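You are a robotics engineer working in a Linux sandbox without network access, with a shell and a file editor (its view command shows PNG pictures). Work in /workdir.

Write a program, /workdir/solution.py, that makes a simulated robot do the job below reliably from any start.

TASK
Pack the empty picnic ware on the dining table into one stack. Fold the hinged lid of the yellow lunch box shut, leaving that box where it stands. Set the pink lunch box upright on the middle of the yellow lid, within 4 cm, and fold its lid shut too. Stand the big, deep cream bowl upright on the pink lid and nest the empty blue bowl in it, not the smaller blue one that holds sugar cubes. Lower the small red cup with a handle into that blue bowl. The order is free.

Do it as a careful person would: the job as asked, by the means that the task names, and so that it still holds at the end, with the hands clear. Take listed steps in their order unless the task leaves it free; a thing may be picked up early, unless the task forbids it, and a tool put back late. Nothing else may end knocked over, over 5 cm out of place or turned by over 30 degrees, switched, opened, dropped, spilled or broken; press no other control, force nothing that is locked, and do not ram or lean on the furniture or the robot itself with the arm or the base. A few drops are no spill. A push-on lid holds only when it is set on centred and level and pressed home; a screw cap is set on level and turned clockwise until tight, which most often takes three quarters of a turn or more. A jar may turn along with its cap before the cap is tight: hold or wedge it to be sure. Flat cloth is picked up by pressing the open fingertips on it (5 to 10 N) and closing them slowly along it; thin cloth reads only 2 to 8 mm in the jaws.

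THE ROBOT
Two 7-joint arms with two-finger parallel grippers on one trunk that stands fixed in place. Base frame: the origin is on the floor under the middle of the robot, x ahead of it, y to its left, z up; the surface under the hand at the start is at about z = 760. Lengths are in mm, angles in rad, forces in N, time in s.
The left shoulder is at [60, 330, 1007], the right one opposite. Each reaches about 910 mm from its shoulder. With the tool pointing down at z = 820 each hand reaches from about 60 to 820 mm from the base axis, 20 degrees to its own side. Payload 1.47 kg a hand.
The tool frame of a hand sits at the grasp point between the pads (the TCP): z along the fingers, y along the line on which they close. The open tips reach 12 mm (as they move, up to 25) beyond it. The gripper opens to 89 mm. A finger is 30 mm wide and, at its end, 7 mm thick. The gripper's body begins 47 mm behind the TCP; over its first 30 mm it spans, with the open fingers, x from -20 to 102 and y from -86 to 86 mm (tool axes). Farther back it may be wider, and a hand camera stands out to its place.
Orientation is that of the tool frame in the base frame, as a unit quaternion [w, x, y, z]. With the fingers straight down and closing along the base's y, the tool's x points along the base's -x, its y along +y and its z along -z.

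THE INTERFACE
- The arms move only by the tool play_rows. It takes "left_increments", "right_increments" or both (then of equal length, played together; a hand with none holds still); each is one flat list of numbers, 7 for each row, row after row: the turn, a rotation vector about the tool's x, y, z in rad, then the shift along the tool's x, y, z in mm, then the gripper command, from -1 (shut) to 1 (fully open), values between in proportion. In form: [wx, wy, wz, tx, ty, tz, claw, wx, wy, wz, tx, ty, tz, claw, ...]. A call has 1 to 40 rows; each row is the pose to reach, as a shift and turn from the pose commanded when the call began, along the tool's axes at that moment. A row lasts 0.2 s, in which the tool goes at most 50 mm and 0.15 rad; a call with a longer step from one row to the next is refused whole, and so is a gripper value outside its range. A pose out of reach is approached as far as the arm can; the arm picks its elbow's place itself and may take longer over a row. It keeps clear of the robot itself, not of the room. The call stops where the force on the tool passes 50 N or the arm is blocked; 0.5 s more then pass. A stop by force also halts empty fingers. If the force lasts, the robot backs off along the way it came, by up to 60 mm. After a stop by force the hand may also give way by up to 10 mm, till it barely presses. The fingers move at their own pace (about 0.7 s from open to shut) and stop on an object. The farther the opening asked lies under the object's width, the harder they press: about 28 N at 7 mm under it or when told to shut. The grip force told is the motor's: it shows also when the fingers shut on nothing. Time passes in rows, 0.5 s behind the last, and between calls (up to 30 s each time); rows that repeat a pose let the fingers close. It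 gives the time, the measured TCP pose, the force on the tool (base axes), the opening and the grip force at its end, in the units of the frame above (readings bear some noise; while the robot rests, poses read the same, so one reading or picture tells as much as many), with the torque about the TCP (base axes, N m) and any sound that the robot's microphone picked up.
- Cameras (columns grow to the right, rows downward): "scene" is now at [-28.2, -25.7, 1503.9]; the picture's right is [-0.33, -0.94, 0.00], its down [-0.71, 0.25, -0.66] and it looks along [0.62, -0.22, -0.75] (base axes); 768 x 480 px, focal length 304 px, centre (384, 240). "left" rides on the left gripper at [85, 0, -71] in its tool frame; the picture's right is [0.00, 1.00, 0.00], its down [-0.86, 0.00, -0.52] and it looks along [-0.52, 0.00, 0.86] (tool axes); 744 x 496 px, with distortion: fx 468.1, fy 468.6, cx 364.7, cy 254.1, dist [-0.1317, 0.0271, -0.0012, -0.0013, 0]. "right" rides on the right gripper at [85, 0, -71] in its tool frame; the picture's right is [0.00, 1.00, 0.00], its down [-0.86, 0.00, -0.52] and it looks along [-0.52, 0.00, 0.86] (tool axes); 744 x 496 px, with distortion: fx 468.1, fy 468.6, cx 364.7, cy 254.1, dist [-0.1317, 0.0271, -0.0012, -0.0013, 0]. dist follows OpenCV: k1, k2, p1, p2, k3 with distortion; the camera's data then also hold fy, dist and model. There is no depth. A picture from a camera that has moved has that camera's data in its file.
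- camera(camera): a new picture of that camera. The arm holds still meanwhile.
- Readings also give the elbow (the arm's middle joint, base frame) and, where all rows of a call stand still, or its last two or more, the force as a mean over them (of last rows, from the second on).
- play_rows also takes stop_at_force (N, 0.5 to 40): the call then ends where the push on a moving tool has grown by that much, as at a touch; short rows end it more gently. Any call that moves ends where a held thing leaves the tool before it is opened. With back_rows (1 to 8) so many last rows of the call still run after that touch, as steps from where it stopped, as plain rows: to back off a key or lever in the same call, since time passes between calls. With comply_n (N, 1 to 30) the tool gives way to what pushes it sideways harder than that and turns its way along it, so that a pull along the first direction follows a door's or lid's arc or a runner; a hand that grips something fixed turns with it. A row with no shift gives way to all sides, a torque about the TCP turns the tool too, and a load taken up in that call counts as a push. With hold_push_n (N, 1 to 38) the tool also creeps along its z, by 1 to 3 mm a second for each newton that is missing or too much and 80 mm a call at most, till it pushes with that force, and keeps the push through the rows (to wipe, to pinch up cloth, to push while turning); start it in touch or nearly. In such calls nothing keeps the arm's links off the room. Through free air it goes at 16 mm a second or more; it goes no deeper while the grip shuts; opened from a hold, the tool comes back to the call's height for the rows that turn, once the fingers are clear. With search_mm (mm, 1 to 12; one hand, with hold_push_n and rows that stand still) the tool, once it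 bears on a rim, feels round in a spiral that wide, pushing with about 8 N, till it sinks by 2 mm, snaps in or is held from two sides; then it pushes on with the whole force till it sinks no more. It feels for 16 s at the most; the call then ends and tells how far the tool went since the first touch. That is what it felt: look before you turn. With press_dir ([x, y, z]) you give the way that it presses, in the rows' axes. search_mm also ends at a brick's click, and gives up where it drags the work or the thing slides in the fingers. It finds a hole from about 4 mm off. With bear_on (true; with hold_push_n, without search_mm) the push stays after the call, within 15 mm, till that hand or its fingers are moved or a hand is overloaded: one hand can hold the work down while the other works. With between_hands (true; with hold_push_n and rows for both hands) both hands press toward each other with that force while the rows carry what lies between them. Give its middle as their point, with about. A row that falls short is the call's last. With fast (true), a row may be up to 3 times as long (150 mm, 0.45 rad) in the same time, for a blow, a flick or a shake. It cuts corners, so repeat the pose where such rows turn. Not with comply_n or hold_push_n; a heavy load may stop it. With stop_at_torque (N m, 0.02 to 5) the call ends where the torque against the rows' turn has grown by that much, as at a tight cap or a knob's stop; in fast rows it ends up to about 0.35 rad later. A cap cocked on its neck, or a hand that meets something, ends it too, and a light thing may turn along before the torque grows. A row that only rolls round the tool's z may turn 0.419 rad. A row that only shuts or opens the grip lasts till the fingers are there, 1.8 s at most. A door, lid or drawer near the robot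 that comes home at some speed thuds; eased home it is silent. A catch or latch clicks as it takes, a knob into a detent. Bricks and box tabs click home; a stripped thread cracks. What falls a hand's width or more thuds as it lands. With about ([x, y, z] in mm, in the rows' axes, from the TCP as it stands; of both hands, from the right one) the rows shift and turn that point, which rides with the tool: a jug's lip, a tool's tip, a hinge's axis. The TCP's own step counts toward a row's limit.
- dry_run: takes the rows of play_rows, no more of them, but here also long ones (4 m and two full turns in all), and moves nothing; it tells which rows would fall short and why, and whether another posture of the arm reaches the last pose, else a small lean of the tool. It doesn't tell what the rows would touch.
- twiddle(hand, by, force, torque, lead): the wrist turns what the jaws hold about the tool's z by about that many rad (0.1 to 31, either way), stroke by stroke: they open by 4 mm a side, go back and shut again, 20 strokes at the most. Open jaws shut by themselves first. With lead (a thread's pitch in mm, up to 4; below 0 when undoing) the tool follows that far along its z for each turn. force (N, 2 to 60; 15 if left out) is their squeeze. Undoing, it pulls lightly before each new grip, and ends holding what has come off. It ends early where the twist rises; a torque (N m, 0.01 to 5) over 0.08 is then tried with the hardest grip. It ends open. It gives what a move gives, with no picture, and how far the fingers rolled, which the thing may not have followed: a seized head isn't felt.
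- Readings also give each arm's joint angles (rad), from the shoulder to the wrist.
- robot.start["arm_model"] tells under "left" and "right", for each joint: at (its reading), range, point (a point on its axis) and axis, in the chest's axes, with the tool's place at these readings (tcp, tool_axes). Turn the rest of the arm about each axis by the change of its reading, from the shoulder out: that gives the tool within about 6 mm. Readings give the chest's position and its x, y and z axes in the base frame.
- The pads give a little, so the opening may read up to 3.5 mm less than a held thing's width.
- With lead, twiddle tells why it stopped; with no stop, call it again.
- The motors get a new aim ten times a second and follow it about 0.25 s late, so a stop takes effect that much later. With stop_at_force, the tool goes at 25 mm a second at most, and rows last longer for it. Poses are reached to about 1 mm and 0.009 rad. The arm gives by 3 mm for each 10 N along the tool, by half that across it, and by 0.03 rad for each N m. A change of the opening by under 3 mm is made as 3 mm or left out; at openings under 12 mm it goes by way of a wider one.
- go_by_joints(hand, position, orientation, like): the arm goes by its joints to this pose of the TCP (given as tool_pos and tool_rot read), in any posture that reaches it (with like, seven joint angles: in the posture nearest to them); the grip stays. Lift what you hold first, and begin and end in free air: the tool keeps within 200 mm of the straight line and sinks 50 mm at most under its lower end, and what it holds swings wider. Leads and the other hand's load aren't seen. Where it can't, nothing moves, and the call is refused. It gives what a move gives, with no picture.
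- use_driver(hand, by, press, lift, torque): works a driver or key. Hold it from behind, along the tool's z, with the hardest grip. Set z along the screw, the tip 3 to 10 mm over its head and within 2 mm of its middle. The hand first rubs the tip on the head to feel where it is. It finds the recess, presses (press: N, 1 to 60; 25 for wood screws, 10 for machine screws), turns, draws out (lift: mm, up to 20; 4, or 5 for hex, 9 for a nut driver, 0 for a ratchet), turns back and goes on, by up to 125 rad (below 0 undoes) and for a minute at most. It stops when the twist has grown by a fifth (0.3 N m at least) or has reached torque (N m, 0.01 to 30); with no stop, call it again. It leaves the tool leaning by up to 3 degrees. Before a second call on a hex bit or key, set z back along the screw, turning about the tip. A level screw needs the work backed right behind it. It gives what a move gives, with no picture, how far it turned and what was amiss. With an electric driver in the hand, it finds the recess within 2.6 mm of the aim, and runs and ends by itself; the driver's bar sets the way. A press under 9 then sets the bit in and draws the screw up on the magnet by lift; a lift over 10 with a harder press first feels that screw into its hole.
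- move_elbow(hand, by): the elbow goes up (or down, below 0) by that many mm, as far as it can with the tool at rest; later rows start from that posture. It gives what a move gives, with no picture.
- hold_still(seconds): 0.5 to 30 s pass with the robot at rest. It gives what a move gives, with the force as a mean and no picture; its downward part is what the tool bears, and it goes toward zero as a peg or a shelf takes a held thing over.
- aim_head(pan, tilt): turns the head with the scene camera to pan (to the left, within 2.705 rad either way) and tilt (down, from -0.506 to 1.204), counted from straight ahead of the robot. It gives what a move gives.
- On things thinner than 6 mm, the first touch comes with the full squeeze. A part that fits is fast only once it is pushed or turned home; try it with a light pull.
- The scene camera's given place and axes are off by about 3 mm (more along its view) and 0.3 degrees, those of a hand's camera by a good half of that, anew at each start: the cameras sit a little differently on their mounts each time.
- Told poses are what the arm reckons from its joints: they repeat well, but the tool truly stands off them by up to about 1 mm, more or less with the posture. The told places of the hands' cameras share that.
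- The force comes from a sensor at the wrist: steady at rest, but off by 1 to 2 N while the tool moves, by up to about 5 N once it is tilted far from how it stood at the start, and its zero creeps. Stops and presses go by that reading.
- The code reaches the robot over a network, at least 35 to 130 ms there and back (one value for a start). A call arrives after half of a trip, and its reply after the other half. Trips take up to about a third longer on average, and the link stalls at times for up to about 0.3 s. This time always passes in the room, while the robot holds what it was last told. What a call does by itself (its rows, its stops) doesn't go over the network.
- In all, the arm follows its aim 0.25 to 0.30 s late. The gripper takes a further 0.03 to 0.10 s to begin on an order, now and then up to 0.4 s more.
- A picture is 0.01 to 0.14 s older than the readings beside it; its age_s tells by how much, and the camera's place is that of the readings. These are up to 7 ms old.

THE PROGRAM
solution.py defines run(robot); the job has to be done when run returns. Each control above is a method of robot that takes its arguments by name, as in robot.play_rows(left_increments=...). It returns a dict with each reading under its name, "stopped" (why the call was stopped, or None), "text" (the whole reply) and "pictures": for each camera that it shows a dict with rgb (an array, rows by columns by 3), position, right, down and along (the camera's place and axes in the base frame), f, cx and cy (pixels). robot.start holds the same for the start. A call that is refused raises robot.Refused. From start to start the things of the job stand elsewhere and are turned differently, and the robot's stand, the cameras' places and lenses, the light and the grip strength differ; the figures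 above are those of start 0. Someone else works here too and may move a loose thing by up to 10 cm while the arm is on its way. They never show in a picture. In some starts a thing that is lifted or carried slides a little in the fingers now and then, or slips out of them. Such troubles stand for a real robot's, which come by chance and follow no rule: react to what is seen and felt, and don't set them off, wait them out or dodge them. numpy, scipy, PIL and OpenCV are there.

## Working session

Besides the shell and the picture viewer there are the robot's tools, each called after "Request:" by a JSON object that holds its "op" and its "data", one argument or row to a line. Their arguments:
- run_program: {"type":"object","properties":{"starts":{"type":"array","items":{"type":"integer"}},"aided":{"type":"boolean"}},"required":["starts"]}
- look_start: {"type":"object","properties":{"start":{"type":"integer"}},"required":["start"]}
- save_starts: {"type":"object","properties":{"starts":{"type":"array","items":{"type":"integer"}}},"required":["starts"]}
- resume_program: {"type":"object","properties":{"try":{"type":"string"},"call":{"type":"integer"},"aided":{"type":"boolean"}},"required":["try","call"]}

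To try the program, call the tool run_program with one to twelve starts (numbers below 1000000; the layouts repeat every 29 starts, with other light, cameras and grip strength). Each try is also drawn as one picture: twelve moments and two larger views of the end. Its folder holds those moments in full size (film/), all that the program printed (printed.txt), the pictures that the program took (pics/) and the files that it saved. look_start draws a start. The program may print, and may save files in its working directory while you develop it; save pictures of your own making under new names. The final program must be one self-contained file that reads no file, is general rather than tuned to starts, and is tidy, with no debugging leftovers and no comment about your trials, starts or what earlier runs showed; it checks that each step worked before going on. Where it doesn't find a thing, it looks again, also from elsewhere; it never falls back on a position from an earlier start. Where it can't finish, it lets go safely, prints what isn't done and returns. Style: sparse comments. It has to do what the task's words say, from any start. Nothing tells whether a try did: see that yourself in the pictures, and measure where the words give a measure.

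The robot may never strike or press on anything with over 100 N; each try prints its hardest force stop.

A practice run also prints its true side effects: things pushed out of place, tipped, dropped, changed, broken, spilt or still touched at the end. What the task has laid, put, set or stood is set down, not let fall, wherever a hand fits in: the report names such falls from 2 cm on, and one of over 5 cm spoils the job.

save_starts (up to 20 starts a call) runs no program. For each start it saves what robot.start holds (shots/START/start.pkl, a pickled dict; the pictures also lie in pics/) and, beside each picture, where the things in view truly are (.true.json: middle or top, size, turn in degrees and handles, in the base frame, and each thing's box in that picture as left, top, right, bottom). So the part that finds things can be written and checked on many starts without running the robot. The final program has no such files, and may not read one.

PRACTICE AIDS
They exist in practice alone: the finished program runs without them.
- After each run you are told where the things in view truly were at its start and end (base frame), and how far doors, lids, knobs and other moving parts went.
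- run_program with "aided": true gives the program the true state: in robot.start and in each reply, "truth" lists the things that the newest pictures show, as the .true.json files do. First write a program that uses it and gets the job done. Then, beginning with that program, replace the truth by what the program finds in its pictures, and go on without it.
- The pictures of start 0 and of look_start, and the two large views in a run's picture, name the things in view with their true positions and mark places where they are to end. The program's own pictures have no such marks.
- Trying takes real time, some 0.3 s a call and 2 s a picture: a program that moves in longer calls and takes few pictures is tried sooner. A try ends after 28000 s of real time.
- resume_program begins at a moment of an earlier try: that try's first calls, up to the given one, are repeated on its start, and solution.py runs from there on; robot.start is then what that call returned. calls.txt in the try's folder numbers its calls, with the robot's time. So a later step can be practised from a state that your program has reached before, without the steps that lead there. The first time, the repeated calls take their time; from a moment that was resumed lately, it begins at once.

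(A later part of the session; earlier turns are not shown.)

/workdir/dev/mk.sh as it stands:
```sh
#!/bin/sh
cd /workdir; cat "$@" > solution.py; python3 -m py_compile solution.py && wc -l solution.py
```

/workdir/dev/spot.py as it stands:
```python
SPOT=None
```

```bash
cd /workdir && grep -l "slip\|slid" runs/*/printed.txt | while read f; do echo "$f: $(grep -h 'slip\|slid' $f | tr '\n' ';' | cut -c1-200)"; done | tail -40; ls runs/035_start107/pics | grep png | tr '\n' ' '; echo; ls runs/035_start110/pics | grep png | head -24 | tr '\n' ' '; echo;  ls runs/035_start117/pics | grep png | head -24 | tr '\n' ' '; cat dev/pic.py
```

```text
runs/004_start3/printed.txt: {'lunch box lid': {'name': 'lunch box lid', 'centre': [278.0, -150.0, 870.0], 'handles': [[276.0, -150.0, 941.0]], 'moves': 'turns', 'axis': [0.0, -1.0, 0.0], 'pivot': [319.0, -150.0, 804.0], 'now': 1
runs/010_start5/printed.txt: set the pink box on the yellow one: pink slid in the fingers;
runs/013_start11/printed.txt: lower the cup into the blue bowl: cup slipped out;
runs/014_start17/printed.txt: set the pink box on the yellow one: pink slipped out;nest the blue bowl in the cream one: blue slipped out;lower the cup into the blue bowl: cup slid in the fingers;lower the cup into the blue bowl: c
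runs/014_start18/printed.txt: set the pink box on the yellow one: pink slipped out;
runs/014_start19/printed.txt: set the pink box on the yellow one: pink slipped out;stand the cream bowl on the pink lid: cream slipped out;
runs/014_start20/printed.txt: set the pink box on the yellow one: pink slipped out;stand the cream bowl on the pink lid: cream slipped out;nest the blue bowl in the cream one: blue slipped out;lower the cup into the blue bowl: cup
runs/014_start21/printed.txt: set the pink box on the yellow one: pink slipped out;stand the cream bowl on the pink lid: cream slipped out;nest the blue bowl in the cream one: blue slipped out;lower the cup into the blue bowl: cup
runs/014_start22/printed.txt: set the pink box on the yellow one: pink slipped out;
runs/018_start23/printed.txt: lower the cup into the blue bowl: cup slipped out;
runs/018_start24/printed.txt: lower the cup into the blue bowl: cup slipped out;
runs/018_start25/printed.txt: lower the cup into the blue bowl: cup slipped out;
runs/018_start26/printed.txt: lower the cup into the blue bowl: cup slipped out;
runs/018_start27/printed.txt: lower the cup into the blue bowl: cup slipped out;
runs/018_start28/printed.txt: lower the cup into the blue bowl: cup slipped out;
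runs/019_start23/printed.txt: lower the cup into the blue bowl: cup slipped out;
runs/019_start24/printed.txt: lower the cup into the blue bowl: cup slipped out;
runs/019_start25/printed.txt: lower the cup into the blue bowl: cup slipped out;
runs/019_start26/printed.txt: lower the cup into the blue bowl: cup slipped out;
runs/019_start27/printed.txt: lower the cup into the blue bowl: cup slipped out;
runs/019_start28/printed.txt: lower the cup into the blue bowl: cup slipped out;
runs/020_start69/printed.txt: lower the cup into the blue bowl: cup slid in the fingers;
runs/027_start88/printed.txt: lower the cup into the blue bowl: cup slipped out;stand the cream bowl on the pink lid: cream slid in the fingers;stand the cream bowl on the pink lid: cream slid in the fingers;stand the cream bowl o
runs/027_start89/printed.txt: lower the cup into the blue bowl: cup slipped out;
runs/027_start90/printed.txt: lower the cup into the blue bowl: cup slipped out;
runs/027_start91/printed.txt: lower the cup into the blue bowl: cup slipped out;
runs/027_start92/printed.txt: lower the cup into the blue bowl: cup slipped out;
runs/027_start93/printed.txt: lower the cup into the blue bowl: cup slipped out;
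runs/029_start5/printed.txt: lower the cup into the blue bowl: cup slid in the fingers;
runs/030_start20/printed.txt: set the pink box on the yellow one: pink slipped out;
runs/032_start2/printed.txt: lower the cup into the blue bowl: cup slipped out;
runs/033_start100/printed.txt: set the pink box on the yellow one: pink slid in the fingers;
runs/033_start99/printed.txt: set the pink box on the yellow one: pink slipped out;
runs/035_start107/printed.txt: set the pink box on the yellow one: pink slipped out;
runs/035_start110/printed.txt: set the pink box on the yellow one: pink slipped out;
runs/035_start117/printed.txt: set the pink box on the yellow one: pink slipped out;
000_left.png 000_right.png 000_scene.png 008_scene.png 009_left.png 010_right.png 013_right.png 027_scene.png 028_left.png 029_right.png 033_right.png 035_right.png 041_right.png 042_scene.png 050_scene.png 051_left.png 052_right.png 056_right.png 058_right.png 064_right.png 065_scene.png 067_right.png 068_scene.png 070_right.png 071_scene.png 079_scene.png 080_left.png 081_right.png 083_right.png 095_scene.png 096_left.png 097_right.png 100_right.png 102_right.png 108_right.png 109_scene.png 111_right.png 112_scene.png 114_right.png 115_scene.png 123_scene.png 124_left.png 125_right.png 128_right.png 131_right.png 136_right.png 137_scene.png 139_right.png 140_scene.png 142_right.png 143_scene.png 151_scene.png 152_left.png 153_right.png 156_left.png 158_left.png 164_left.png 165_scene.png 167_left.png 168_scene.png 170_left.png 171_scene.png 173_left.png 174_scene.png 182_scene.png 183_left.png 184_right.png 
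000_left.png 000_right.png 000_scene.png 008_scene.png 009_left.png 010_right.png 013_left.png 027_scene.png 028_left.png 029_right.png 033_right.png 035_right.png 041_right.png 042_scene.png 050_scene.png 051_left.png 052_right.png 056_right.png 058_right.png 064_right.png 065_scene.png 067_right.png 068_scene.png 070_right.png 
000_left.png 000_right.png 000_scene.png 008_scene.png 009_left.png 010_right.png 013_left.png 026_scene.png 027_left.png 028_right.png 032_right.png 034_right.png 046_scene.png 047_left.png 048_right.png 052_right.png 054_right.png 060_right.png 061_scene.png 063_right.png 064_scene.png 066_right.png 067_scene.png 075_scene.png import sys; sys.path.insert(0,'dev')
from replay import *
ims=[];lab=[]
for a in sys.argv[2:]:
    d,ns=a.split(':'); R=Run(d)
    for n in map(int,ns.split(',')): ims.append(R.files[n]); lab.append(f'{d} #{n} t{R.rec[n-1][3]["t"]:.1f}')
mont(ims,'view/a.png',int(sys.argv[1]),0.62,lab)
```

```bash
cd /workdir && python3 - <<'E'
from PIL import Image, ImageDraw
fs=[('107','041_right'),('107','064_right'),('107','050_scene'),('110','041_right'),('110','064_right'),('110','050_scene'),('117','026_scene'),('117','060_right'),('117','046_scene')]
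W,H=520,340
im=Image.new('RGB',(3*W,3*H))
for k,(s,n) in enumerate(fs):
    a=Image.open(f'runs/035_start{s}/pics/{n}.png').resize((W,H)); ImageDraw.Draw(a).text((4,4),s+' '+n,fill='lime')
    im.paste(a,((k%3)*W,(k//3)*H))
im.save('view/slips035.png')
E
```

```text
(no output)
```

View /workdir/view/slips035.png

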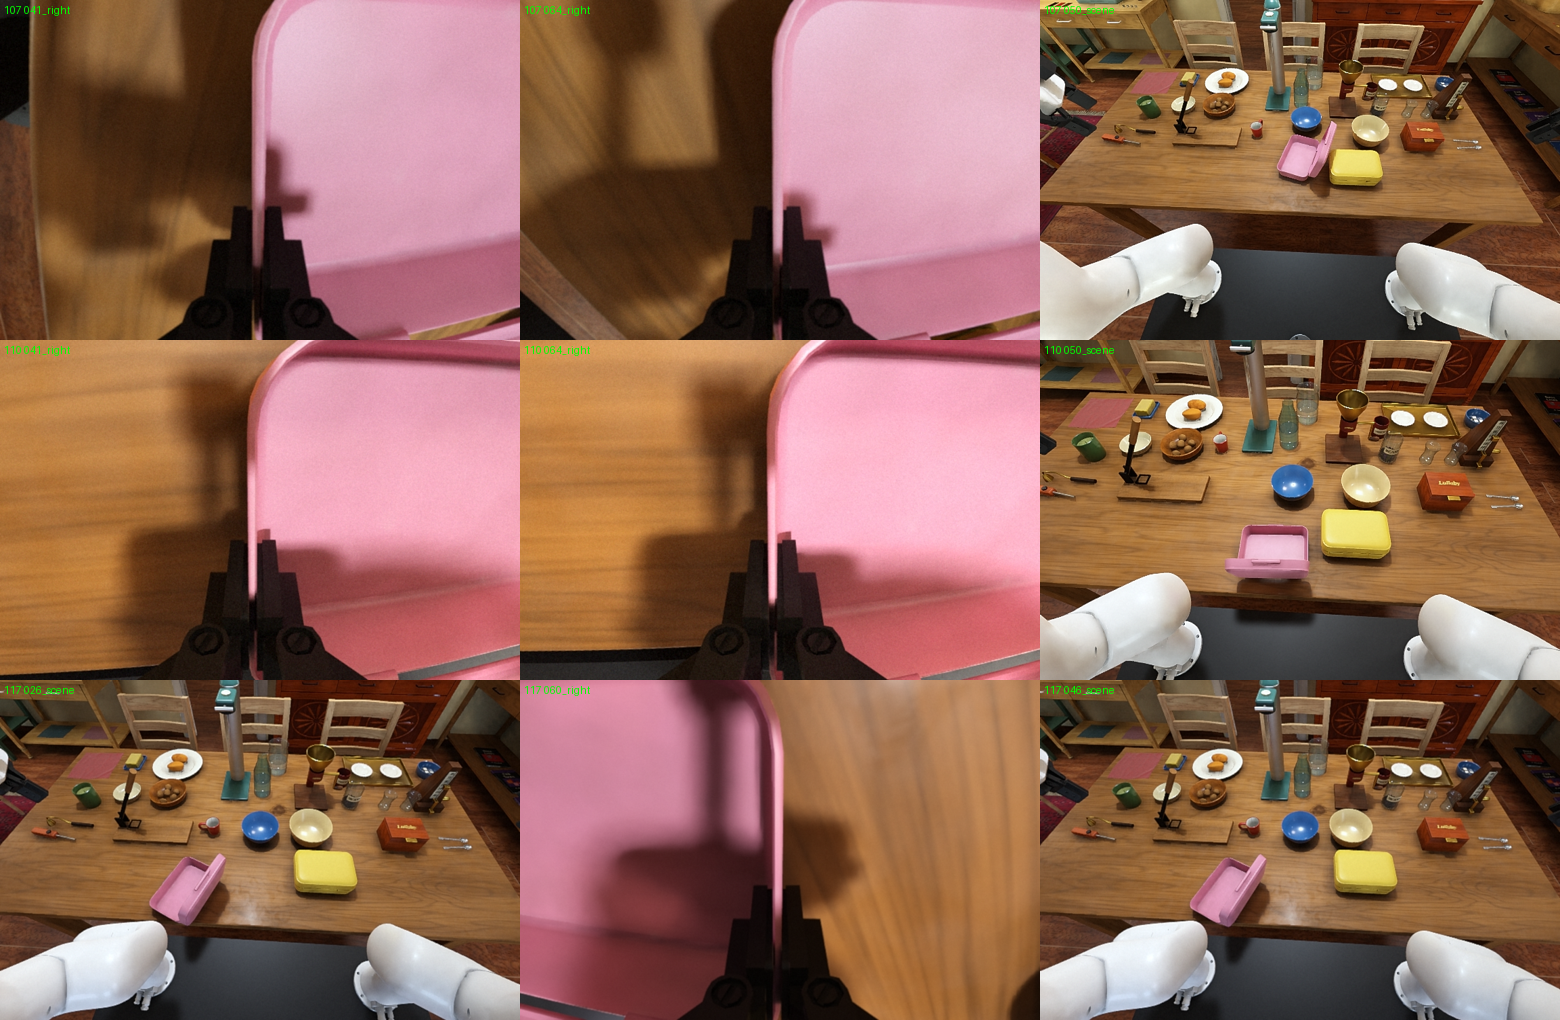

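Request:
{"op": "run_program", "data": {
  "starts": [118,119,120,121,122,123,124,125,126,127,128,129]
}}

```text
start 118: the program ran to its end; ended at 235 s after 141 calls; force stops 0; side effects: none; picture: runs/036_start118/film.png
truly, at the start (base frame, mm): lunch box lid middle [328.0, -100.0, 870.0], turned to 105.0 degrees (shut 0.0, open 105.0); lunch box middle [429.0, 221.0, 781.0], turned -152.0 degrees; second lunch box lid middle [481.0, 122.0, 870.0], turned to 105.0 degrees (shut 0.0, open 105.0); mixing bowl middle [660.0, -214.0, 795.0], turned -79.0 degrees; soup bowl middle [684.0, 157.0, 791.0], turned -94.0 degrees; coffee cup middle [646.0, 326.0, 788.0], turned -149.0 degrees
truly, at the end (base frame, mm): lunch box lid middle [443.0, -100.0, 827.0], turned to -0.0 degrees (shut 0.0, open 105.0); lunch box middle [443.0, -97.0, 856.0], turned 90.0 degrees; second lunch box lid middle [446.0, -97.0, 901.0], turned to -0.0 degrees (shut 0.0, open 105.0); mixing bowl middle [443.0, -97.0, 944.0], turned -60.0 degrees; soup bowl middle [438.0, -94.0, 944.0], turned -136.0 degrees; coffee cup middle [431.0, -95.0, 947.0], turned 178.0 degrees; nutcracker lever middle [630.0, 628.0, 939.0], turned to 0.0 degrees (shut 0.0, open 60.0)
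truly, parts that move: lunch box lid turns from 0 (shut) to 105 (open) degrees: 105 at the start, -0 to 105 on the way, -0 at the end; second lunch box lid turns from 0 (shut) to 105 (open) degrees: 105 at the start, -0 to 105 on the way, -0 at the end; nutcracker lever turns from 0 (shut) to 60 (open) degrees: 0 at the start, 0 to 0 on the way, 0 at the end; music box lid turns from 0 (shut) to 100 (open) degrees: -0 at the start, -0 to -0 on the way, -0 at the end; coffee mill crank turns from 0 (shut) to 360 (open) degrees: 0 at the start, 0 to 0 on the way, 0 at the end; music box crank turns from 0 (shut) to 360 (open) degrees: 0 at the start, 0 to 0 on the way, 0 at the end; soda stand head slides from 0 (shut) to 150 (open) mm: 0 at the start, 0 to 0 on the way, 0 at the end
Done.

start 119: the program ran to its end; ended at 247 s after 147 calls; force stops 0; side effects: none; picture: runs/036_start119/film.png
truly, at the start (base frame, mm): lunch box lid middle [278.0, -150.0, 870.0], turned to 105.0 degrees (shut 0.0, open 105.0); lunch box middle [391.0, 267.0, 781.0], turned 161.0 degrees; second lunch box lid middle [355.0, 161.0, 870.0], turned to 105.0 degrees (shut 0.0, open 105.0); mixing bowl middle [600.0, -180.0, 795.0], turned 90.0 degrees; soup bowl middle [675.0, 43.0, 791.0], turned -104.0 degrees; coffee cup middle [617.0, 201.0, 788.0], turned 145.0 degrees; soda siphon stand gas button middle [830.0, 220.0, 1170.0], slid to -0.0 (shut 0.0, open 6.0); soda stand head middle [830.0, 220.0, 1145.0], slid to 0.0 (shut 0.0, open 150.0); lunch box middle [390.0, -150.0, 781.0], turned 90.0 degrees
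truly, at the end (base frame, mm): lunch box lid middle [393.0, -150.0, 827.0], turned to -0.0 degrees (shut 0.0, open 105.0); lunch box middle [391.0, -148.0, 856.0], turned -91.0 degrees; second lunch box lid middle [388.0, -148.0, 901.0], turned to -0.0 degrees (shut 0.0, open 105.0); mixing bowl middle [391.0, -151.0, 944.0], turned 108.0 degrees; soup bowl middle [390.0, -152.0, 944.0], turned -79.0 degrees; coffee cup middle [382.0, -146.0, 947.0], turned 142.0 degrees; nutcracker lever middle [580.0, 578.0, 939.0], turned to 0.0 degrees (shut 0.0, open 60.0); music box lid middle [568.0, -480.0, 840.0], turned to -0.0 degrees (shut 0.0, open 100.0)
truly, parts that move: lunch box lid turns from 0 (shut) to 105 (open) degrees: 105 at the start, -0 to 105 on the way, -0 at the end; second lunch box lid turns from 0 (shut) to 105 (open) degrees: 105 at the start, -0 to 105 on the way, -0 at the end; soda siphon stand gas button slides from 0 (shut) to 6 (open) mm: -0 at the start, -0 to -0 on the way, -0 at the end; soda stand head slides from 0 (shut) to 150 (open) mm: 0 at the start, 0 to 0 on the way, 0 at the end; nutcracker lever turns from 0 (shut) to 60 (open) degrees: 0 at the start, 0 to 0 on the way, 0 at the end; music box lid turns from 0 (shut) to 100 (open) degrees: -0 at the start, -0 to -0 on the way, -0 at the end; coffee mill crank turns from 0 (shut) to 360 (open) degrees: 0 at the start, 0 to 0 on the way, 0 at the end; music box crank turns from 0 (shut) to 360 (open) degrees: 0 at the start, 0 to 0 on the way, 0 at the end
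Done.

start 120: the program ran to its end; ended at 250 s after 142 calls; force stops 0; side effects: none; picture: runs/036_start120/film.png
truly, at the start (base frame, mm): lunch box lid middle [328.0, -200.0, 870.0], turned to 105.0 degrees (shut 0.0, open 105.0); lunch box middle [399.0, 74.0, 781.0], turned 117.0 degrees; second lunch box lid middle [299.0, 24.0, 870.0], turned to 105.0 degrees (shut 0.0, open 105.0); mixing bowl middle [662.0, -261.0, 795.0], turned -173.0 degrees; soup bowl middle [667.0, 31.0, 791.0], turned -77.0 degrees; coffee cup middle [751.0, 190.0, 788.0], turned 107.0 degrees; lunch box middle [440.0, -200.0, 781.0], turned 90.0 degrees
truly, at the end (base frame, mm): lunch box lid middle [444.0, -199.0, 827.0], turned to -0.0 degrees (shut 0.0, open 105.0); lunch box middle [444.0, -200.0, 856.0], turned 90.0 degrees; second lunch box lid middle [447.0, -200.0, 901.0], turned to -0.0 degrees (shut 0.0, open 105.0); mixing bowl middle [448.0, -202.0, 944.0], turned -174.0 degrees; soup bowl middle [445.0, -205.0, 944.0], turned -71.0 degrees; coffee cup middle [444.0, -197.0, 947.0], turned 99.0 degrees; nutcracker lever middle [630.0, 529.0, 939.0], turned to 0.0 degrees (shut 0.0, open 60.0)
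truly, parts that move: lunch box lid turns from 0 (shut) to 105 (open) degrees: 105 at the start, -0 to 105 on the way, -0 at the end; second lunch box lid turns from 0 (shut) to 105 (open) degrees: 105 at the start, -0 to 105 on the way, -0 at the end; nutcracker lever turns from 0 (shut) to 60 (open) degrees: 0 at the start, 0 to 0 on the way, 0 at the end; coffee mill crank turns from 0 (shut) to 360 (open) degrees: 0 at the start, 0 to 0 on the way, 0 at the end; music box lid turns from 0 (shut) to 100 (open) degrees: -0 at the start, -0 to -0 on the way, -0 at the end; music box crank turns from 0 (shut) to 360 (open) degrees: 0 at the start, 0 to 0 on the way, 0 at the end; soda stand head slides from 0 (shut) to 150 (open) mm: 0 at the start, 0 to 0 on the way, 0 at the end; soda siphon stand gas button slides from 0 (shut) to 6 (open) mm: -0 at the start, -0 to -0 on the way, -0 at the end
Done.

start 121: the program ran to its end; ended at 231 s after 145 calls; force stops 0; side effects: none; picture: runs/036_start121/film.png
truly, at the start (base frame, mm): lunch box lid middle [278.0, -100.0, 870.0], turned to 105.0 degrees (shut 0.0, open 105.0); lunch box middle [301.0, 284.0, 781.0], turned -40.0 degrees; second lunch box lid middle [373.0, 369.0, 870.0], turned to 105.0 degrees (shut 0.0, open 105.0); mixing bowl middle [586.0, -97.0, 795.0], turned -117.0 degrees; soup bowl middle [593.0, 133.0, 791.0], turned -87.0 degrees; coffee cup middle [710.0, 280.0, 788.0], turned 97.0 degrees; lunch box middle [390.0, -100.0, 781.0], turned 90.0 degrees
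truly, at the end (base frame, mm): lunch box lid middle [393.0, -100.0, 827.0], turned to -0.0 degrees (shut 0.0, open 105.0); lunch box middle [391.0, -99.0, 856.0], turned 91.0 degrees; second lunch box lid middle [394.0, -99.0, 901.0], turned to -0.0 degrees (shut 0.0, open 105.0); mixing bowl middle [386.0, -100.0, 944.0], turned -117.0 degrees; soup bowl middle [385.0, -100.0, 944.0], turned -100.0 degrees; coffee cup middle [382.0, -93.0, 947.0], turned 119.0 degrees; nutcracker lever middle [580.0, 629.0, 939.0], turned to 0.0 degrees (shut 0.0, open 60.0); music box lid middle [568.0, -430.0, 840.0], turned to -0.0 degrees (shut 0.0, open 100.0)
truly, parts that move: lunch box lid turns from 0 (shut) to 105 (open) degrees: 105 at the start, -0 to 105 on the way, -0 at the end; second lunch box lid turns from 0 (shut) to 105 (open) degrees: 105 at the start, -0 to 105 on the way, -0 at the end; nutcracker lever turns from 0 (shut) to 60 (open) degrees: 0 at the start, 0 to 0 on the way, 0 at the end; music box lid turns from 0 (shut) to 100 (open) degrees: -0 at the start, -0 to -0 on the way, -0 at the end; coffee mill crank turns from 0 (shut) to 360 (open) degrees: 0 at the start, 0 to 0 on the way, 0 at the end; music box crank turns from 0 (shut) to 360 (open) degrees: 0 at the start, 0 to 0 on the way, 0 at the end; soda stand head slides from 0 (shut) to 150 (open) mm: 0 at the start, 0 to 0 on the way, 0 at the end; soda siphon stand gas button slides from 0 (shut) to 6 (open) mm: -0 at the start, -0 to -0 on the way, -0 at the end
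Done.

start 122: the program ran to its end; ended at 244 s after 142 calls; force stops 0; side effects: none; picture: runs/036_start122/film.png
truly, at the start (base frame, mm): lunch box lid middle [278.0, -150.0, 870.0], turned to 105.0 degrees (shut 0.0, open 105.0); lunch box middle [358.0, 217.0, 781.0], turned 29.0 degrees; second lunch box lid middle [304.0, 315.0, 870.0], turned to 105.0 degrees (shut 0.0, open 105.0); mixing bowl middle [598.0, -263.0, 795.0], turned -160.0 degrees; soup bowl middle [584.0, 101.0, 791.0], turned 176.0 degrees; coffee cup middle [621.0, 310.0, 788.0], turned 137.0 degrees; music box lid middle [568.0, -480.0, 840.0], turned to -0.0 degrees (shut 0.0, open 100.0)
truly, at the end (base frame, mm): lunch box lid middle [393.0, -150.0, 827.0], turned to -0.0 degrees (shut 0.0, open 105.0); lunch box middle [389.0, -148.0, 856.0], turned 90.0 degrees; second lunch box lid middle [392.0, -148.0, 901.0], turned to -0.0 degrees (shut 0.0, open 105.0); mixing bowl middle [391.0, -149.0, 944.0], turned -100.0 degrees; soup bowl middle [387.0, -153.0, 944.0], turned -176.0 degrees; coffee cup middle [381.0, -148.0, 947.0], turned 140.0 degrees; nutcracker lever middle [580.0, 578.0, 939.0], turned to 0.0 degrees (shut 0.0, open 60.0); music box lid middle [568.0, -480.0, 840.0], turned to -0.0 degrees (shut 0.0, open 100.0)
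truly, parts that move: lunch box lid turns from 0 (shut) to 105 (open) degrees: 105 at the start, -0 to 105 on the way, -0 at the end; second lunch box lid turns from 0 (shut) to 105 (open) degrees: 105 at the start, -0 to 105 on the way, -0 at the end; music box lid turns from 0 (shut) to 100 (open) degrees: -0 at the start, -0 to -0 on the way, -0 at the end; nutcracker lever turns from 0 (shut) to 60 (open) degrees: 0 at the start, 0 to 0 on the way, 0 at the end; coffee mill crank turns from 0 (shut) to 360 (open) degrees: 0 at the start, 0 to 0 on the way, 0 at the end; music box crank turns from 0 (shut) to 360 (open) degrees: 0 at the start, 0 to 0 on the way, 0 at the end; soda stand head slides from 0 (shut) to 150 (open) mm: 0 at the start, 0 to 0 on the way, 0 at the end; soda siphon stand gas button slides from 0 (shut) to 6 (open) mm: -0 at the start, -0 to -0 on the way, -0 at the end
Done.

start 123: the program ran to its end; ended at 251 s after 141 calls; force stops 0; side effects: none; picture: runs/036_start123/film.png
truly, at the start (base frame, mm): lunch box lid middle [328.0, -150.0, 870.0], turned to 105.0 degrees (shut 0.0, open 105.0); lunch box middle [361.0, 316.0, 781.0], turned -19.0 degrees; second lunch box lid middle [398.0, 422.0, 870.0], turned to 105.0 degrees (shut 0.0, open 105.0); mixing bowl middle [649.0, -266.0, 795.0], turned -76.0 degrees; soup bowl middle [715.0, 137.0, 791.0], turned -95.0 degrees; coffee cup middle [706.0, 317.0, 788.0], turned -174.0 degrees; lunch box middle [440.0, -150.0, 781.0], turned 90.0 degrees
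truly, at the end (base frame, mm): lunch box lid middle [443.0, -150.0, 827.0], turned to -0.0 degrees (shut 0.0, open 105.0); lunch box middle [438.0, -150.0, 856.0], turned 90.0 degrees; second lunch box lid middle [441.0, -150.0, 901.0], turned to -0.0 degrees (shut 0.0, open 105.0); mixing bowl middle [437.0, -153.0, 944.0], turned -74.0 degrees; soup bowl middle [435.0, -154.0, 944.0], turned -90.0 degrees; coffee cup middle [428.0, -152.0, 947.0], turned 160.0 degrees; nutcracker lever middle [630.0, 579.0, 939.0], turned to 0.0 degrees (shut 0.0, open 60.0)
truly, parts that move: lunch box lid turns from 0 (shut) to 105 (open) degrees: 105 at the start, -0 to 105 on the way, -0 at the end; second lunch box lid turns from 0 (shut) to 105 (open) degrees: 105 at the start, -0 to 105 on the way, -0 at the end; nutcracker lever turns from 0 (shut) to 60 (open) degrees: 0 at the start, 0 to 0 on the way, 0 at the end; music box lid turns from 0 (shut) to 100 (open) degrees: -0 at the start, -0 to -0 on the way, -0 at the end; coffee mill crank turns from 0 (shut) to 360 (open) degrees: 0 at the start, 0 to 0 on the way, 0 at the end; music box crank turns from 0 (shut) to 360 (open) degrees: 0 at the start, 0 to 0 on the way, 0 at the end; soda stand head slides from 0 (shut) to 150 (open) mm: 0 at the start, 0 to 0 on the way, 0 at the end; soda siphon stand gas button slides from 0 (shut) to 6 (open) mm: -0 at the start, -0 to -0 on the way, -0 at the end
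Done.

start 124: the program ran to its end; ended at 250 s after 145 calls; force stops 0; side effects: none; picture: runs/036_start124/film.png
truly, at the start (base frame, mm): lunch box lid middle [328.0, -150.0, 870.0], turned to 105.0 degrees (shut 0.0, open 105.0); lunch box middle [436.0, 178.0, 781.0], turned -83.0 degrees; second lunch box lid middle [547.0, 192.0, 870.0], turned to 105.0 degrees (shut 0.0, open 105.0); mixing bowl middle [642.0, -207.0, 795.0], turned -89.0 degrees; soup bowl middle [648.0, 86.0, 791.0], turned 160.0 degrees; coffee cup middle [719.0, 273.0, 788.0], turned 139.0 degrees; lunch box middle [440.0, -150.0, 781.0], turned 90.0 degrees
truly, at the end (base frame, mm): lunch box lid middle [443.0, -150.0, 827.0], turned to -0.0 degrees (shut 0.0, open 105.0); lunch box middle [441.0, -147.0, 856.0], turned 90.0 degrees; second lunch box lid middle [444.0, -147.0, 901.0], turned to -0.0 degrees (shut 0.0, open 105.0); mixing bowl middle [441.0, -150.0, 944.0], turned -108.0 degrees; soup bowl middle [439.0, -150.0, 944.0], turned 157.0 degrees; coffee cup middle [433.0, -146.0, 947.0], turned 139.0 degrees; nutcracker lever middle [630.0, 578.0, 939.0], turned to 0.0 degrees (shut 0.0, open 60.0)
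truly, parts that move: lunch box lid turns from 0 (shut) to 105 (open) degrees: 105 at the start, -0 to 105 on the way, -0 at the end; second lunch box lid turns from 0 (shut) to 105 (open) degrees: 105 at the start, -0 to 105 on the way, -0 at the end; nutcracker lever turns from 0 (shut) to 60 (open) degrees: 0 at the start, 0 to 0 on the way, 0 at the end; music box lid turns from 0 (shut) to 100 (open) degrees: -0 at the start, -0 to -0 on the way, -0 at the end; coffee mill crank turns from 0 (shut) to 360 (open) degrees: 0 at the start, 0 to 0 on the way, 0 at the end; soda stand head slides from 0 (shut) to 150 (open) mm: 0 at the start, 0 to 0 on the way, 0 at the end; soda siphon stand gas button slides from 0 (shut) to 6 (open) mm: -0 at the start, -0 to -0 on the way, -0 at the end; music box crank turns from 0 (shut) to 360 (open) degrees: 0 at the start, 0 to 0 on the way, 0 at the end
Done.

start 125: the program ran to its end; ended at 236 s after 140 calls; force stops 0; side effects: none; picture: runs/036_start125/film.png
truly, at the start (base frame, mm): lunch box lid middle [328.0, -200.0, 870.0], turned to 105.0 degrees (shut 0.0, open 105.0); lunch box middle [390.0, 28.0, 781.0], turned -176.0 degrees; second lunch box lid middle [397.0, -77.0, 874.0], turned to 99.3 degrees (shut 0.0, open 105.0); mixing bowl middle [631.0, -248.0, 795.0], turned -8.0 degrees; soup bowl middle [634.0, -8.0, 791.0], turned -116.0 degrees; coffee cup middle [719.0, 172.0, 788.0], turned 16.0 degrees; lunch box middle [440.0, -200.0, 781.0], turned 90.0 degrees
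truly, at the end (base frame, mm): lunch box lid middle [443.0, -200.0, 827.0], turned to -0.0 degrees (shut 0.0, open 105.0); lunch box middle [439.0, -198.0, 856.0], turned 91.0 degrees; second lunch box lid middle [441.0, -198.0, 901.0], turned to -0.0 degrees (shut 0.0, open 105.0); mixing bowl middle [437.0, -200.0, 944.0], turned -11.0 degrees; soup bowl middle [432.0, -201.0, 944.0], turned -113.0 degrees; coffee cup middle [437.0, -205.0, 947.0], turned -40.0 degrees; nutcracker lever middle [630.0, 529.0, 939.0], turned to 0.0 degrees (shut 0.0, open 60.0)
truly, parts that move: lunch box lid turns from 0 (shut) to 105 (open) degrees: 105 at the start, -0 to 105 on the way, -0 at the end; second lunch box lid turns from 0 (shut) to 105 (open) degrees: 99.3 at the start, -0 to 105 on the way, -0 at the end; nutcracker lever turns from 0 (shut) to 60 (open) degrees: 0 at the start, 0 to 0 on the way, 0 at the end; coffee mill crank turns from 0 (shut) to 360 (open) degrees: 0 at the start, 0 to 0 on the way, 0 at the end; music box lid turns from 0 (shut) to 100 (open) degrees: -0 at the start, -0 to -0 on the way, -0 at the end; music box crank turns from 0 (shut) to 360 (open) degrees: 0 at the start, 0 to 0 on the way, 0 at the end; soda stand head slides from 0 (shut) to 150 (open) mm: 0 at the start, 0 to 0 on the way, 0 at the end; soda siphon stand gas button slides from 0 (shut) to 6 (open) mm: -0 at the start, -0 to -0 on the way, -0 at the end
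Done.

start 126: the program ran to its end; ended at 291 s after 180 calls; force stops 0; side effects: none; picture: runs/036_start126/film.png
truly, at the start (base frame, mm): lunch box lid middle [378.0, -100.0, 870.0], turned to 105.0 degrees (shut 0.0, open 105.0); lunch box middle [398.0, 160.0, 781.0], turned 79.0 degrees; second lunch box lid middle [288.0, 181.0, 870.0], turned to 105.0 degrees (shut 0.0, open 105.0); mixing bowl middle [682.0, -214.0, 795.0], turned -173.0 degrees; soup bowl middle [697.0, 125.0, 791.0], turned 59.0 degrees; coffee cup middle [797.0, 410.0, 788.0], turned 163.0 degrees; music box lid middle [668.0, -430.0, 840.0], turned to -0.0 degrees (shut 0.0, open 100.0)
truly, at the end (base frame, mm): lunch box lid middle [492.0, -100.0, 827.0], turned to -0.0 degrees (shut 0.0, open 105.0); lunch box middle [489.0, -98.0, 856.0], turned 90.0 degrees; second lunch box lid middle [492.0, -98.0, 901.0], turned to -0.0 degrees (shut 0.0, open 105.0); mixing bowl middle [491.0, -98.0, 944.0], turned -173.0 degrees; soup bowl middle [490.0, -96.0, 944.0], turned 32.0 degrees; coffee cup middle [487.0, -92.0, 947.0], turned 136.0 degrees
truly, parts that move: lunch box lid turns from 0 (shut) to 105 (open) degrees: 105 at the start, -0 to 105 on the way, -0 at the end; second lunch box lid turns from 0 (shut) to 105 (open) degrees: 105 at the start, -0 to 105 on the way, -0 at the end; music box lid turns from 0 (shut) to 100 (open) degrees: -0 at the start, -0 to -0 on the way, -0 at the end; coffee mill crank turns from 0 (shut) to 360 (open) degrees: 0 at the start, 0 to 0 on the way, 0 at the end; music box crank turns from 0 (shut) to 360 (open) degrees: 0 at the start, 0 to 0 on the way, 0 at the end; soda stand head slides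 from 0 (shut) to 150 (open) mm: 0 at the start, 0 to 0 on the way, 0 at the end; soda siphon stand gas button slides from 0 (shut) to 6 (open) mm: -0 at the start, -0 to -0 on the way, -0 at the end; nutcracker lever turns from 0 (shut) to 60 (open) degrees: 0 at the start, 0 to 0 on the way, 0 at the end
set the pink box on the yellow one: pink slipped out
lower the cup into the blue bowl: cup slid in the fingers
Done.

start 127: the program ran to its end; ended at 245 s after 140 calls; force stops 0; side effects: none; picture: runs/036_start127/film.png
truly, at the start (base frame, mm): lunch box lid middle [278.0, -100.0, 870.0], turned to 105.0 degrees (shut 0.0, open 105.0); lunch box middle [324.0, 167.0, 781.0], turned 114.0 degrees; second lunch box lid middle [222.0, 122.0, 870.0], turned to 105.0 degrees (shut 0.0, open 105.0); mixing bowl middle [599.0, -224.0, 795.0], turned 13.0 degrees; soup bowl middle [642.0, 115.0, 791.0], turned 34.0 degrees; coffee cup middle [680.0, 308.0, 788.0], turned -55.0 degrees; lunch box middle [390.0, -100.0, 781.0], turned 90.0 degrees
truly, at the end (base frame, mm): lunch box lid middle [393.0, -100.0, 827.0], turned to -0.0 degrees (shut 0.0, open 105.0); lunch box middle [389.0, -97.0, 856.0], turned 91.0 degrees; second lunch box lid middle [392.0, -97.0, 901.0], turned to -0.0 degrees (shut 0.0, open 105.0); mixing bowl middle [391.0, -99.0, 944.0], turned 52.0 degrees; soup bowl middle [388.0, -99.0, 944.0], turned -1.0 degrees; coffee cup middle [386.0, -108.0, 947.0], turned -100.0 degrees; nutcracker lever middle [580.0, 629.0, 939.0], turned to 0.0 degrees (shut 0.0, open 60.0); music box lid middle [568.0, -430.0, 840.0], turned to -0.0 degrees (shut 0.0, open 100.0)
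truly, parts that move: lunch box lid turns from 0 (shut) to 105 (open) degrees: 105 at the start, -0 to 105 on the way, -0 at the end; second lunch box lid turns from 0 (shut) to 105 (open) degrees: 105 at the start, -0 to 105 on the way, -0 at the end; nutcracker lever turns from 0 (shut) to 60 (open) degrees: 0 at the start, 0 to 0 on the way, 0 at the end; music box lid turns from 0 (shut) to 100 (open) degrees: -0 at the start, -0 to -0 on the way, -0 at the end; coffee mill crank turns from 0 (shut) to 360 (open) degrees: 0 at the start, 0 to 0 on the way, 0 at the end; music box crank turns from 0 (shut) to 360 (open) degrees: 0 at the start, 0 to 0 on the way, 0 at the end; soda stand head slides from 0 (shut) to 150 (open) mm: 0 at the start, 0 to 0 on the way, 0 at the end; soda siphon stand gas button slides from 0 (shut) to 6 (open) mm: -0 at the start, -0 to -0 on the way, -0 at the end
Done.

start 128: the program ran to its end; ended at 295 s after 169 calls; force stops 0; side effects: none; picture: runs/036_start128/film.png
truly, at the start (base frame, mm): lunch box lid middle [278.0, -200.0, 870.0], turned to 105.0 degrees (shut 0.0, open 105.0); lunch box middle [345.0, 127.0, 781.0], turned 154.0 degrees; second lunch box lid middle [296.0, 26.0, 870.0], turned to 105.0 degrees (shut 0.0, open 105.0); mixing bowl middle [578.0, -210.0, 795.0], turned 83.0 degrees; soup bowl middle [636.0, 19.0, 791.0], turned -48.0 degrees; coffee cup middle [676.0, 200.0, 788.0], turned 121.0 degrees; lunch box middle [390.0, -200.0, 781.0], turned 90.0 degrees
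truly, at the end (base frame, mm): lunch box lid middle [393.0, -200.0, 827.0], turned to -0.0 degrees (shut 0.0, open 105.0); lunch box middle [391.0, -200.0, 856.0], turned 90.0 degrees; second lunch box lid middle [394.0, -200.0, 901.0], turned to -0.0 degrees (shut 0.0, open 105.0); mixing bowl middle [392.0, -202.0, 944.0], turned 103.0 degrees; soup bowl middle [390.0, -203.0, 944.0], turned -35.0 degrees; coffee cup middle [388.0, -196.0, 947.0], turned 102.0 degrees; nutcracker lever middle [580.0, 529.0, 939.0], turned to 0.0 degrees (shut 0.0, open 60.0); music box lid middle [568.0, -530.0, 840.0], turned to -0.0 degrees (shut 0.0, open 100.0)
truly, parts that move: lunch box lid turns from 0 (shut) to 105 (open) degrees: 105 at the start, -0 to 105 on the way, -0 at the end; second lunch box lid turns from 0 (shut) to 105 (open) degrees: 105 at the start, -0 to 105 on the way, -0 at the end; nutcracker lever turns from 0 (shut) to 60 (open) degrees: 0 at the start, 0 to 0 on the way, 0 at the end; music box lid turns from 0 (shut) to 100 (open) degrees: -0 at the start, -0 to -0 on the way, -0 at the end; coffee mill crank turns from 0 (shut) to 360 (open) degrees: 0 at the start, 0 to 0 on the way, 0 at the end; soda stand head slides from 0 (shut) to 150 (open) mm: 0 at the start, 0 to 0 on the way, 0 at the end; music box crank turns from 0 (shut) to 360 (open) degrees: 0 at the start, 0 to 0 on the way, 0 at the end
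stand the cream bowl on the pink lid: cream slid in the fingers
Done.

start 129: the program ran to its end; ended at 242 s after 144 calls; force stops 0; side effects: none; picture: runs/036_start129/film.png
truly, at the start (base frame, mm): lunch box lid middle [328.0, -150.0, 870.0], turned to 105.0 degrees (shut 0.0, open 105.0); lunch box middle [447.0, 245.0, 781.0], turned -108.0 degrees; second lunch box lid middle [554.0, 211.0, 870.0], turned to 105.0 degrees (shut 0.0, open 105.0); mixing bowl middle [643.0, -124.0, 795.0], turned 0.0 degrees; soup bowl middle [675.0, 102.0, 791.0], turned -179.0 degrees; coffee cup middle [652.0, 307.0, 788.0], turned -26.0 degrees; lunch box middle [440.0, -150.0, 781.0], turned 90.0 degrees
truly, at the end (base frame, mm): lunch box lid middle [442.0, -150.0, 827.0], turned to -0.0 degrees (shut 0.0, open 105.0); lunch box middle [438.0, -145.0, 856.0], turned 90.0 degrees; second lunch box lid middle [441.0, -145.0, 901.0], turned to -0.0 degrees (shut 0.0, open 105.0); mixing bowl middle [440.0, -143.0, 944.0], turned -23.0 degrees; soup bowl middle [436.0, -145.0, 944.0], turned -177.0 degrees; coffee cup middle [441.0, -151.0, 947.0], turned -40.0 degrees; nutcracker lever middle [630.0, 578.0, 939.0], turned to 0.0 degrees (shut 0.0, open 60.0)
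truly, parts that move: lunch box lid turns from 0 (shut) to 105 (open) degrees: 105 at the start, -0 to 105 on the way, -0 at the end; second lunch box lid turns from 0 (shut) to 105 (open) degrees: 105 at the start, -0 to 105 on the way, -0 at the end; nutcracker lever turns from 0 (shut) to 60 (open) degrees: 0 at the start, 0 to 0 on the way, 0 at the end; music box lid turns from 0 (shut) to 100 (open) degrees: -0 at the start, -0 to -0 on the way, -0 at the end; coffee mill crank turns from 0 (shut) to 360 (open) degrees: 0 at the start, 0 to 0 on the way, 0 at the end; music box crank turns from 0 (shut) to 360 (open) degrees: 0 at the start, 0 to 0 on the way, 0 at the end; soda stand head slides from 0 (shut) to 150 (open) mm: 0 at the start, 0 to 0 on the way, 0 at the end; soda siphon stand gas button slides from 0 (shut) to 6 (open) mm: -0 at the start, -0 to -0 on the way, -0 at the end
Done.
```

```bash
cd /workdir && cp solution.py dev/final_v6.py && md5sum solution.py && rm -rf src_v6 && cp -r src src_v6 && cat dev/sab_inv.py dev/res.py && echo "SPOT=(650,250,-130)" > dev/spot.py && dev/mk.sh src/*.py dev/trace.py dev/res.py dev/spot.py dev/sab_inv.py
```

```text
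bfcde1f57ed5f59e474632a29a509e09  solution.py

# ================= development: resumes with the stack built, and re-places the upside-down cup
_ji=Job.__init__
def _jinit(self,robot):
    _ji(self,robot); self.latched={'yellow','pink'}
    self.things={t.name:t for t in[Thing('yellow',pose([440,-150,760]),0,.9),Thing('pink',pose([440,-151,834]),0,.9),Thing('cream',pose([440,-153,908]),0,.9),Thing('blue',pose([438,-155,913]),0,.9)]}
    if SPOT:
        self.survey(); cup=self.things['cup']; h=self.hands[0]; h.opening=76
        T=pose(cup.at*FLAT+(TABLE+46)*Z,rot(rad(-48)*Z)@DOWN); self.travel(h,shifted(T,100*Z)); h.move(T,step=8); h.grip(0)
        h.move(shifted(T,50*Z),step=8); G=shifted(turn_about(cup.at,rad(SPOT[2])*Z)@T,(np.array([*SPOT[:2],0])-cup.at)*FLAT)
        h.move(shifted(G,50*Z),step=15); h.move(G,step=6); h.grip(76); h.move(shifted(G,110*Z),step=10); del self.things['cup']; _log('REPLACED')
Job.__init__=_jinit

# ================= development: a resumed start has no pictures
_ri=Rig.__init__
def _rinit(self,robot):
    pics={c:robot.camera(camera=c)['pictures'][c] for c in('scene','left','right')}
    robot.start['pictures']=pics; _ri(self,robot)
Rig.__init__=_rinit
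1509 solution.py
```

Request:
{"op": "resume_program", "data": {
  "try": "033_start100",
  "call": 144,
  "aided": true
}}

```text
start 100: the program ran to its end; ended at 378 s after 74 calls; force stops 0; side effects: none; picture: runs/037_start100/film.png
truly, at the start (base frame, mm): lunch box lid middle [328.0, -150.0, 870.0], turned to 105.0 degrees (shut 0.0, open 105.0); lunch box middle [447.0, 245.0, 781.0], turned -108.0 degrees; second lunch box lid middle [554.0, 211.0, 870.0], turned to 105.0 degrees (shut 0.0, open 105.0); mixing bowl middle [643.0, -124.0, 795.0], turned 0.0 degrees; soup bowl middle [675.0, 102.0, 791.0], turned -179.0 degrees; coffee cup middle [652.0, 307.0, 788.0], turned -26.0 degrees; lunch box middle [440.0, -150.0, 781.0], turned 90.0 degrees
truly, at the end (base frame, mm): lunch box lid middle [443.0, -150.0, 827.0], turned to -0.0 degrees (shut 0.0, open 105.0); lunch box middle [440.0, -151.0, 856.0], turned 88.0 degrees; second lunch box lid middle [443.0, -152.0, 901.0], turned to -0.0 degrees (shut 0.0, open 105.0); mixing bowl middle [442.0, -153.0, 944.0], turned -23.0 degrees; soup bowl middle [438.0, -155.0, 944.0], turned -178.0 degrees; coffee cup middle [429.0, -159.0, 947.0], turned -159.0 degrees; nutcracker lever middle [630.0, 578.0, 939.0], turned to 0.0 degrees (shut 0.0, open 60.0)
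truly, parts that move: lunch box lid turns from 0 (shut) to 105 (open) degrees: 105 at the start, -0 to 105 on the way, -0 at the end; second lunch box lid turns from 0 (shut) to 105 (open) degrees: 105 at the start, -0 to 105 on the way, -0 at the end; nutcracker lever turns from 0 (shut) to 60 (open) degrees: 0 at the start, 0 to 0 on the way, 0 at the end; music box lid turns from 0 (shut) to 100 (open) degrees: -0 at the start, -0 to -0 on the way, -0 at the end; coffee mill crank turns from 0 (shut) to 360 (open) degrees: 0 at the start, 0 to 0 on the way, 0 at the end; soda stand head slides from 0 (shut) to 150 (open) mm: 0 at the start, 0 to 0 on the way, 0 at the end; soda siphon stand gas button slides from 0 (shut) to 6 (open) mm: -0 at the start, -0 to -0 on the way, -0 at the end; music box crank turns from 0 (shut) to 360 (open) degrees: 0 at the start, 0 to 0 on the way, 0 at the end
Done.
```

View /workdir/runs/037_start100/film.png

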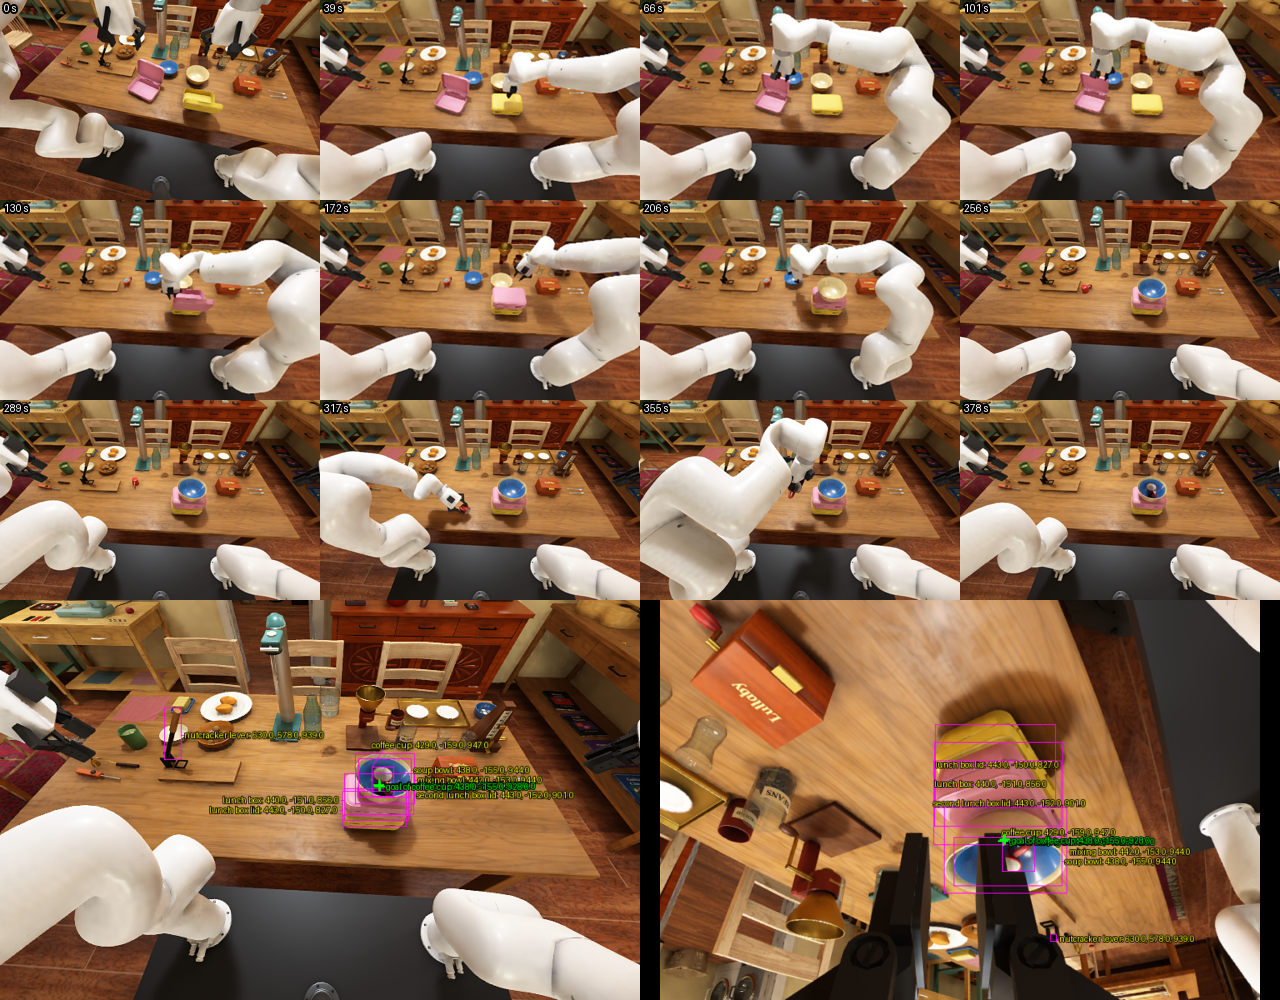

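```bash
cd /workdir && grep -n "REPLACED\|plan\|Trouble\|leant" runs/037_start100/log.txt | cut -c1-220 | head; echo "SPOT=(740,330,180)" > dev/spot.py && dev/mk.sh src/*.py dev/trace.py dev/res.py dev/spot.py dev/sab_inv.py
```

```text
11:REPLACED
1509 solution.py
```

Request:
{"op": "resume_program", "data": {
  "try": "033_start100",
  "call": 144,
  "aided": true
}}

```text
start 100: the program ran to its end; ended at 467 s after 121 calls; force stops 0; side effects: none; picture: runs/038_start100/film.png
truly, at the start (base frame, mm): lunch box lid middle [328.0, -150.0, 870.0], turned to 105.0 degrees (shut 0.0, open 105.0); lunch box middle [447.0, 245.0, 781.0], turned -108.0 degrees; second lunch box lid middle [554.0, 211.0, 870.0], turned to 105.0 degrees (shut 0.0, open 105.0); mixing bowl middle [643.0, -124.0, 795.0], turned 0.0 degrees; soup bowl middle [675.0, 102.0, 791.0], turned -179.0 degrees; coffee cup middle [652.0, 307.0, 788.0], turned -26.0 degrees; lunch box middle [440.0, -150.0, 781.0], turned 90.0 degrees
truly, at the end (base frame, mm): lunch box lid middle [443.0, -150.0, 827.0], turned to -0.0 degrees (shut 0.0, open 105.0); lunch box middle [440.0, -151.0, 856.0], turned 88.0 degrees; second lunch box lid middle [443.0, -152.0, 901.0], turned to -0.0 degrees (shut 0.0, open 105.0); mixing bowl middle [442.0, -153.0, 944.0], turned -23.0 degrees; soup bowl middle [438.0, -155.0, 944.0], turned -178.0 degrees; coffee cup middle [436.0, -157.0, 947.0], turned -142.0 degrees; nutcracker lever middle [630.0, 578.0, 939.0], turned to 0.0 degrees (shut 0.0, open 60.0)
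truly, parts that move: lunch box lid turns from 0 (shut) to 105 (open) degrees: 105 at the start, -0 to 105 on the way, -0 at the end; second lunch box lid turns from 0 (shut) to 105 (open) degrees: 105 at the start, -0 to 105 on the way, -0 at the end; nutcracker lever turns from 0 (shut) to 60 (open) degrees: 0 at the start, 0 to 0 on the way, 0 at the end; soda stand head slides from 0 (shut) to 150 (open) mm: 0 at the start, 0 to 0 on the way, 0 at the end; soda siphon stand gas button slides from 0 (shut) to 6 (open) mm: -0 at the start, -0 to -0 on the way, -0 at the end; music box lid turns from 0 (shut) to 100 (open) degrees: -0 at the start, -0 to -0 on the way, -0 at the end; coffee mill crank turns from 0 (shut) to 360 (open) degrees: 0 at the start, 0 to 0 on the way, 0 at the end
lower the cup into the blue bowl: cup slid in the fingers
Done.
```

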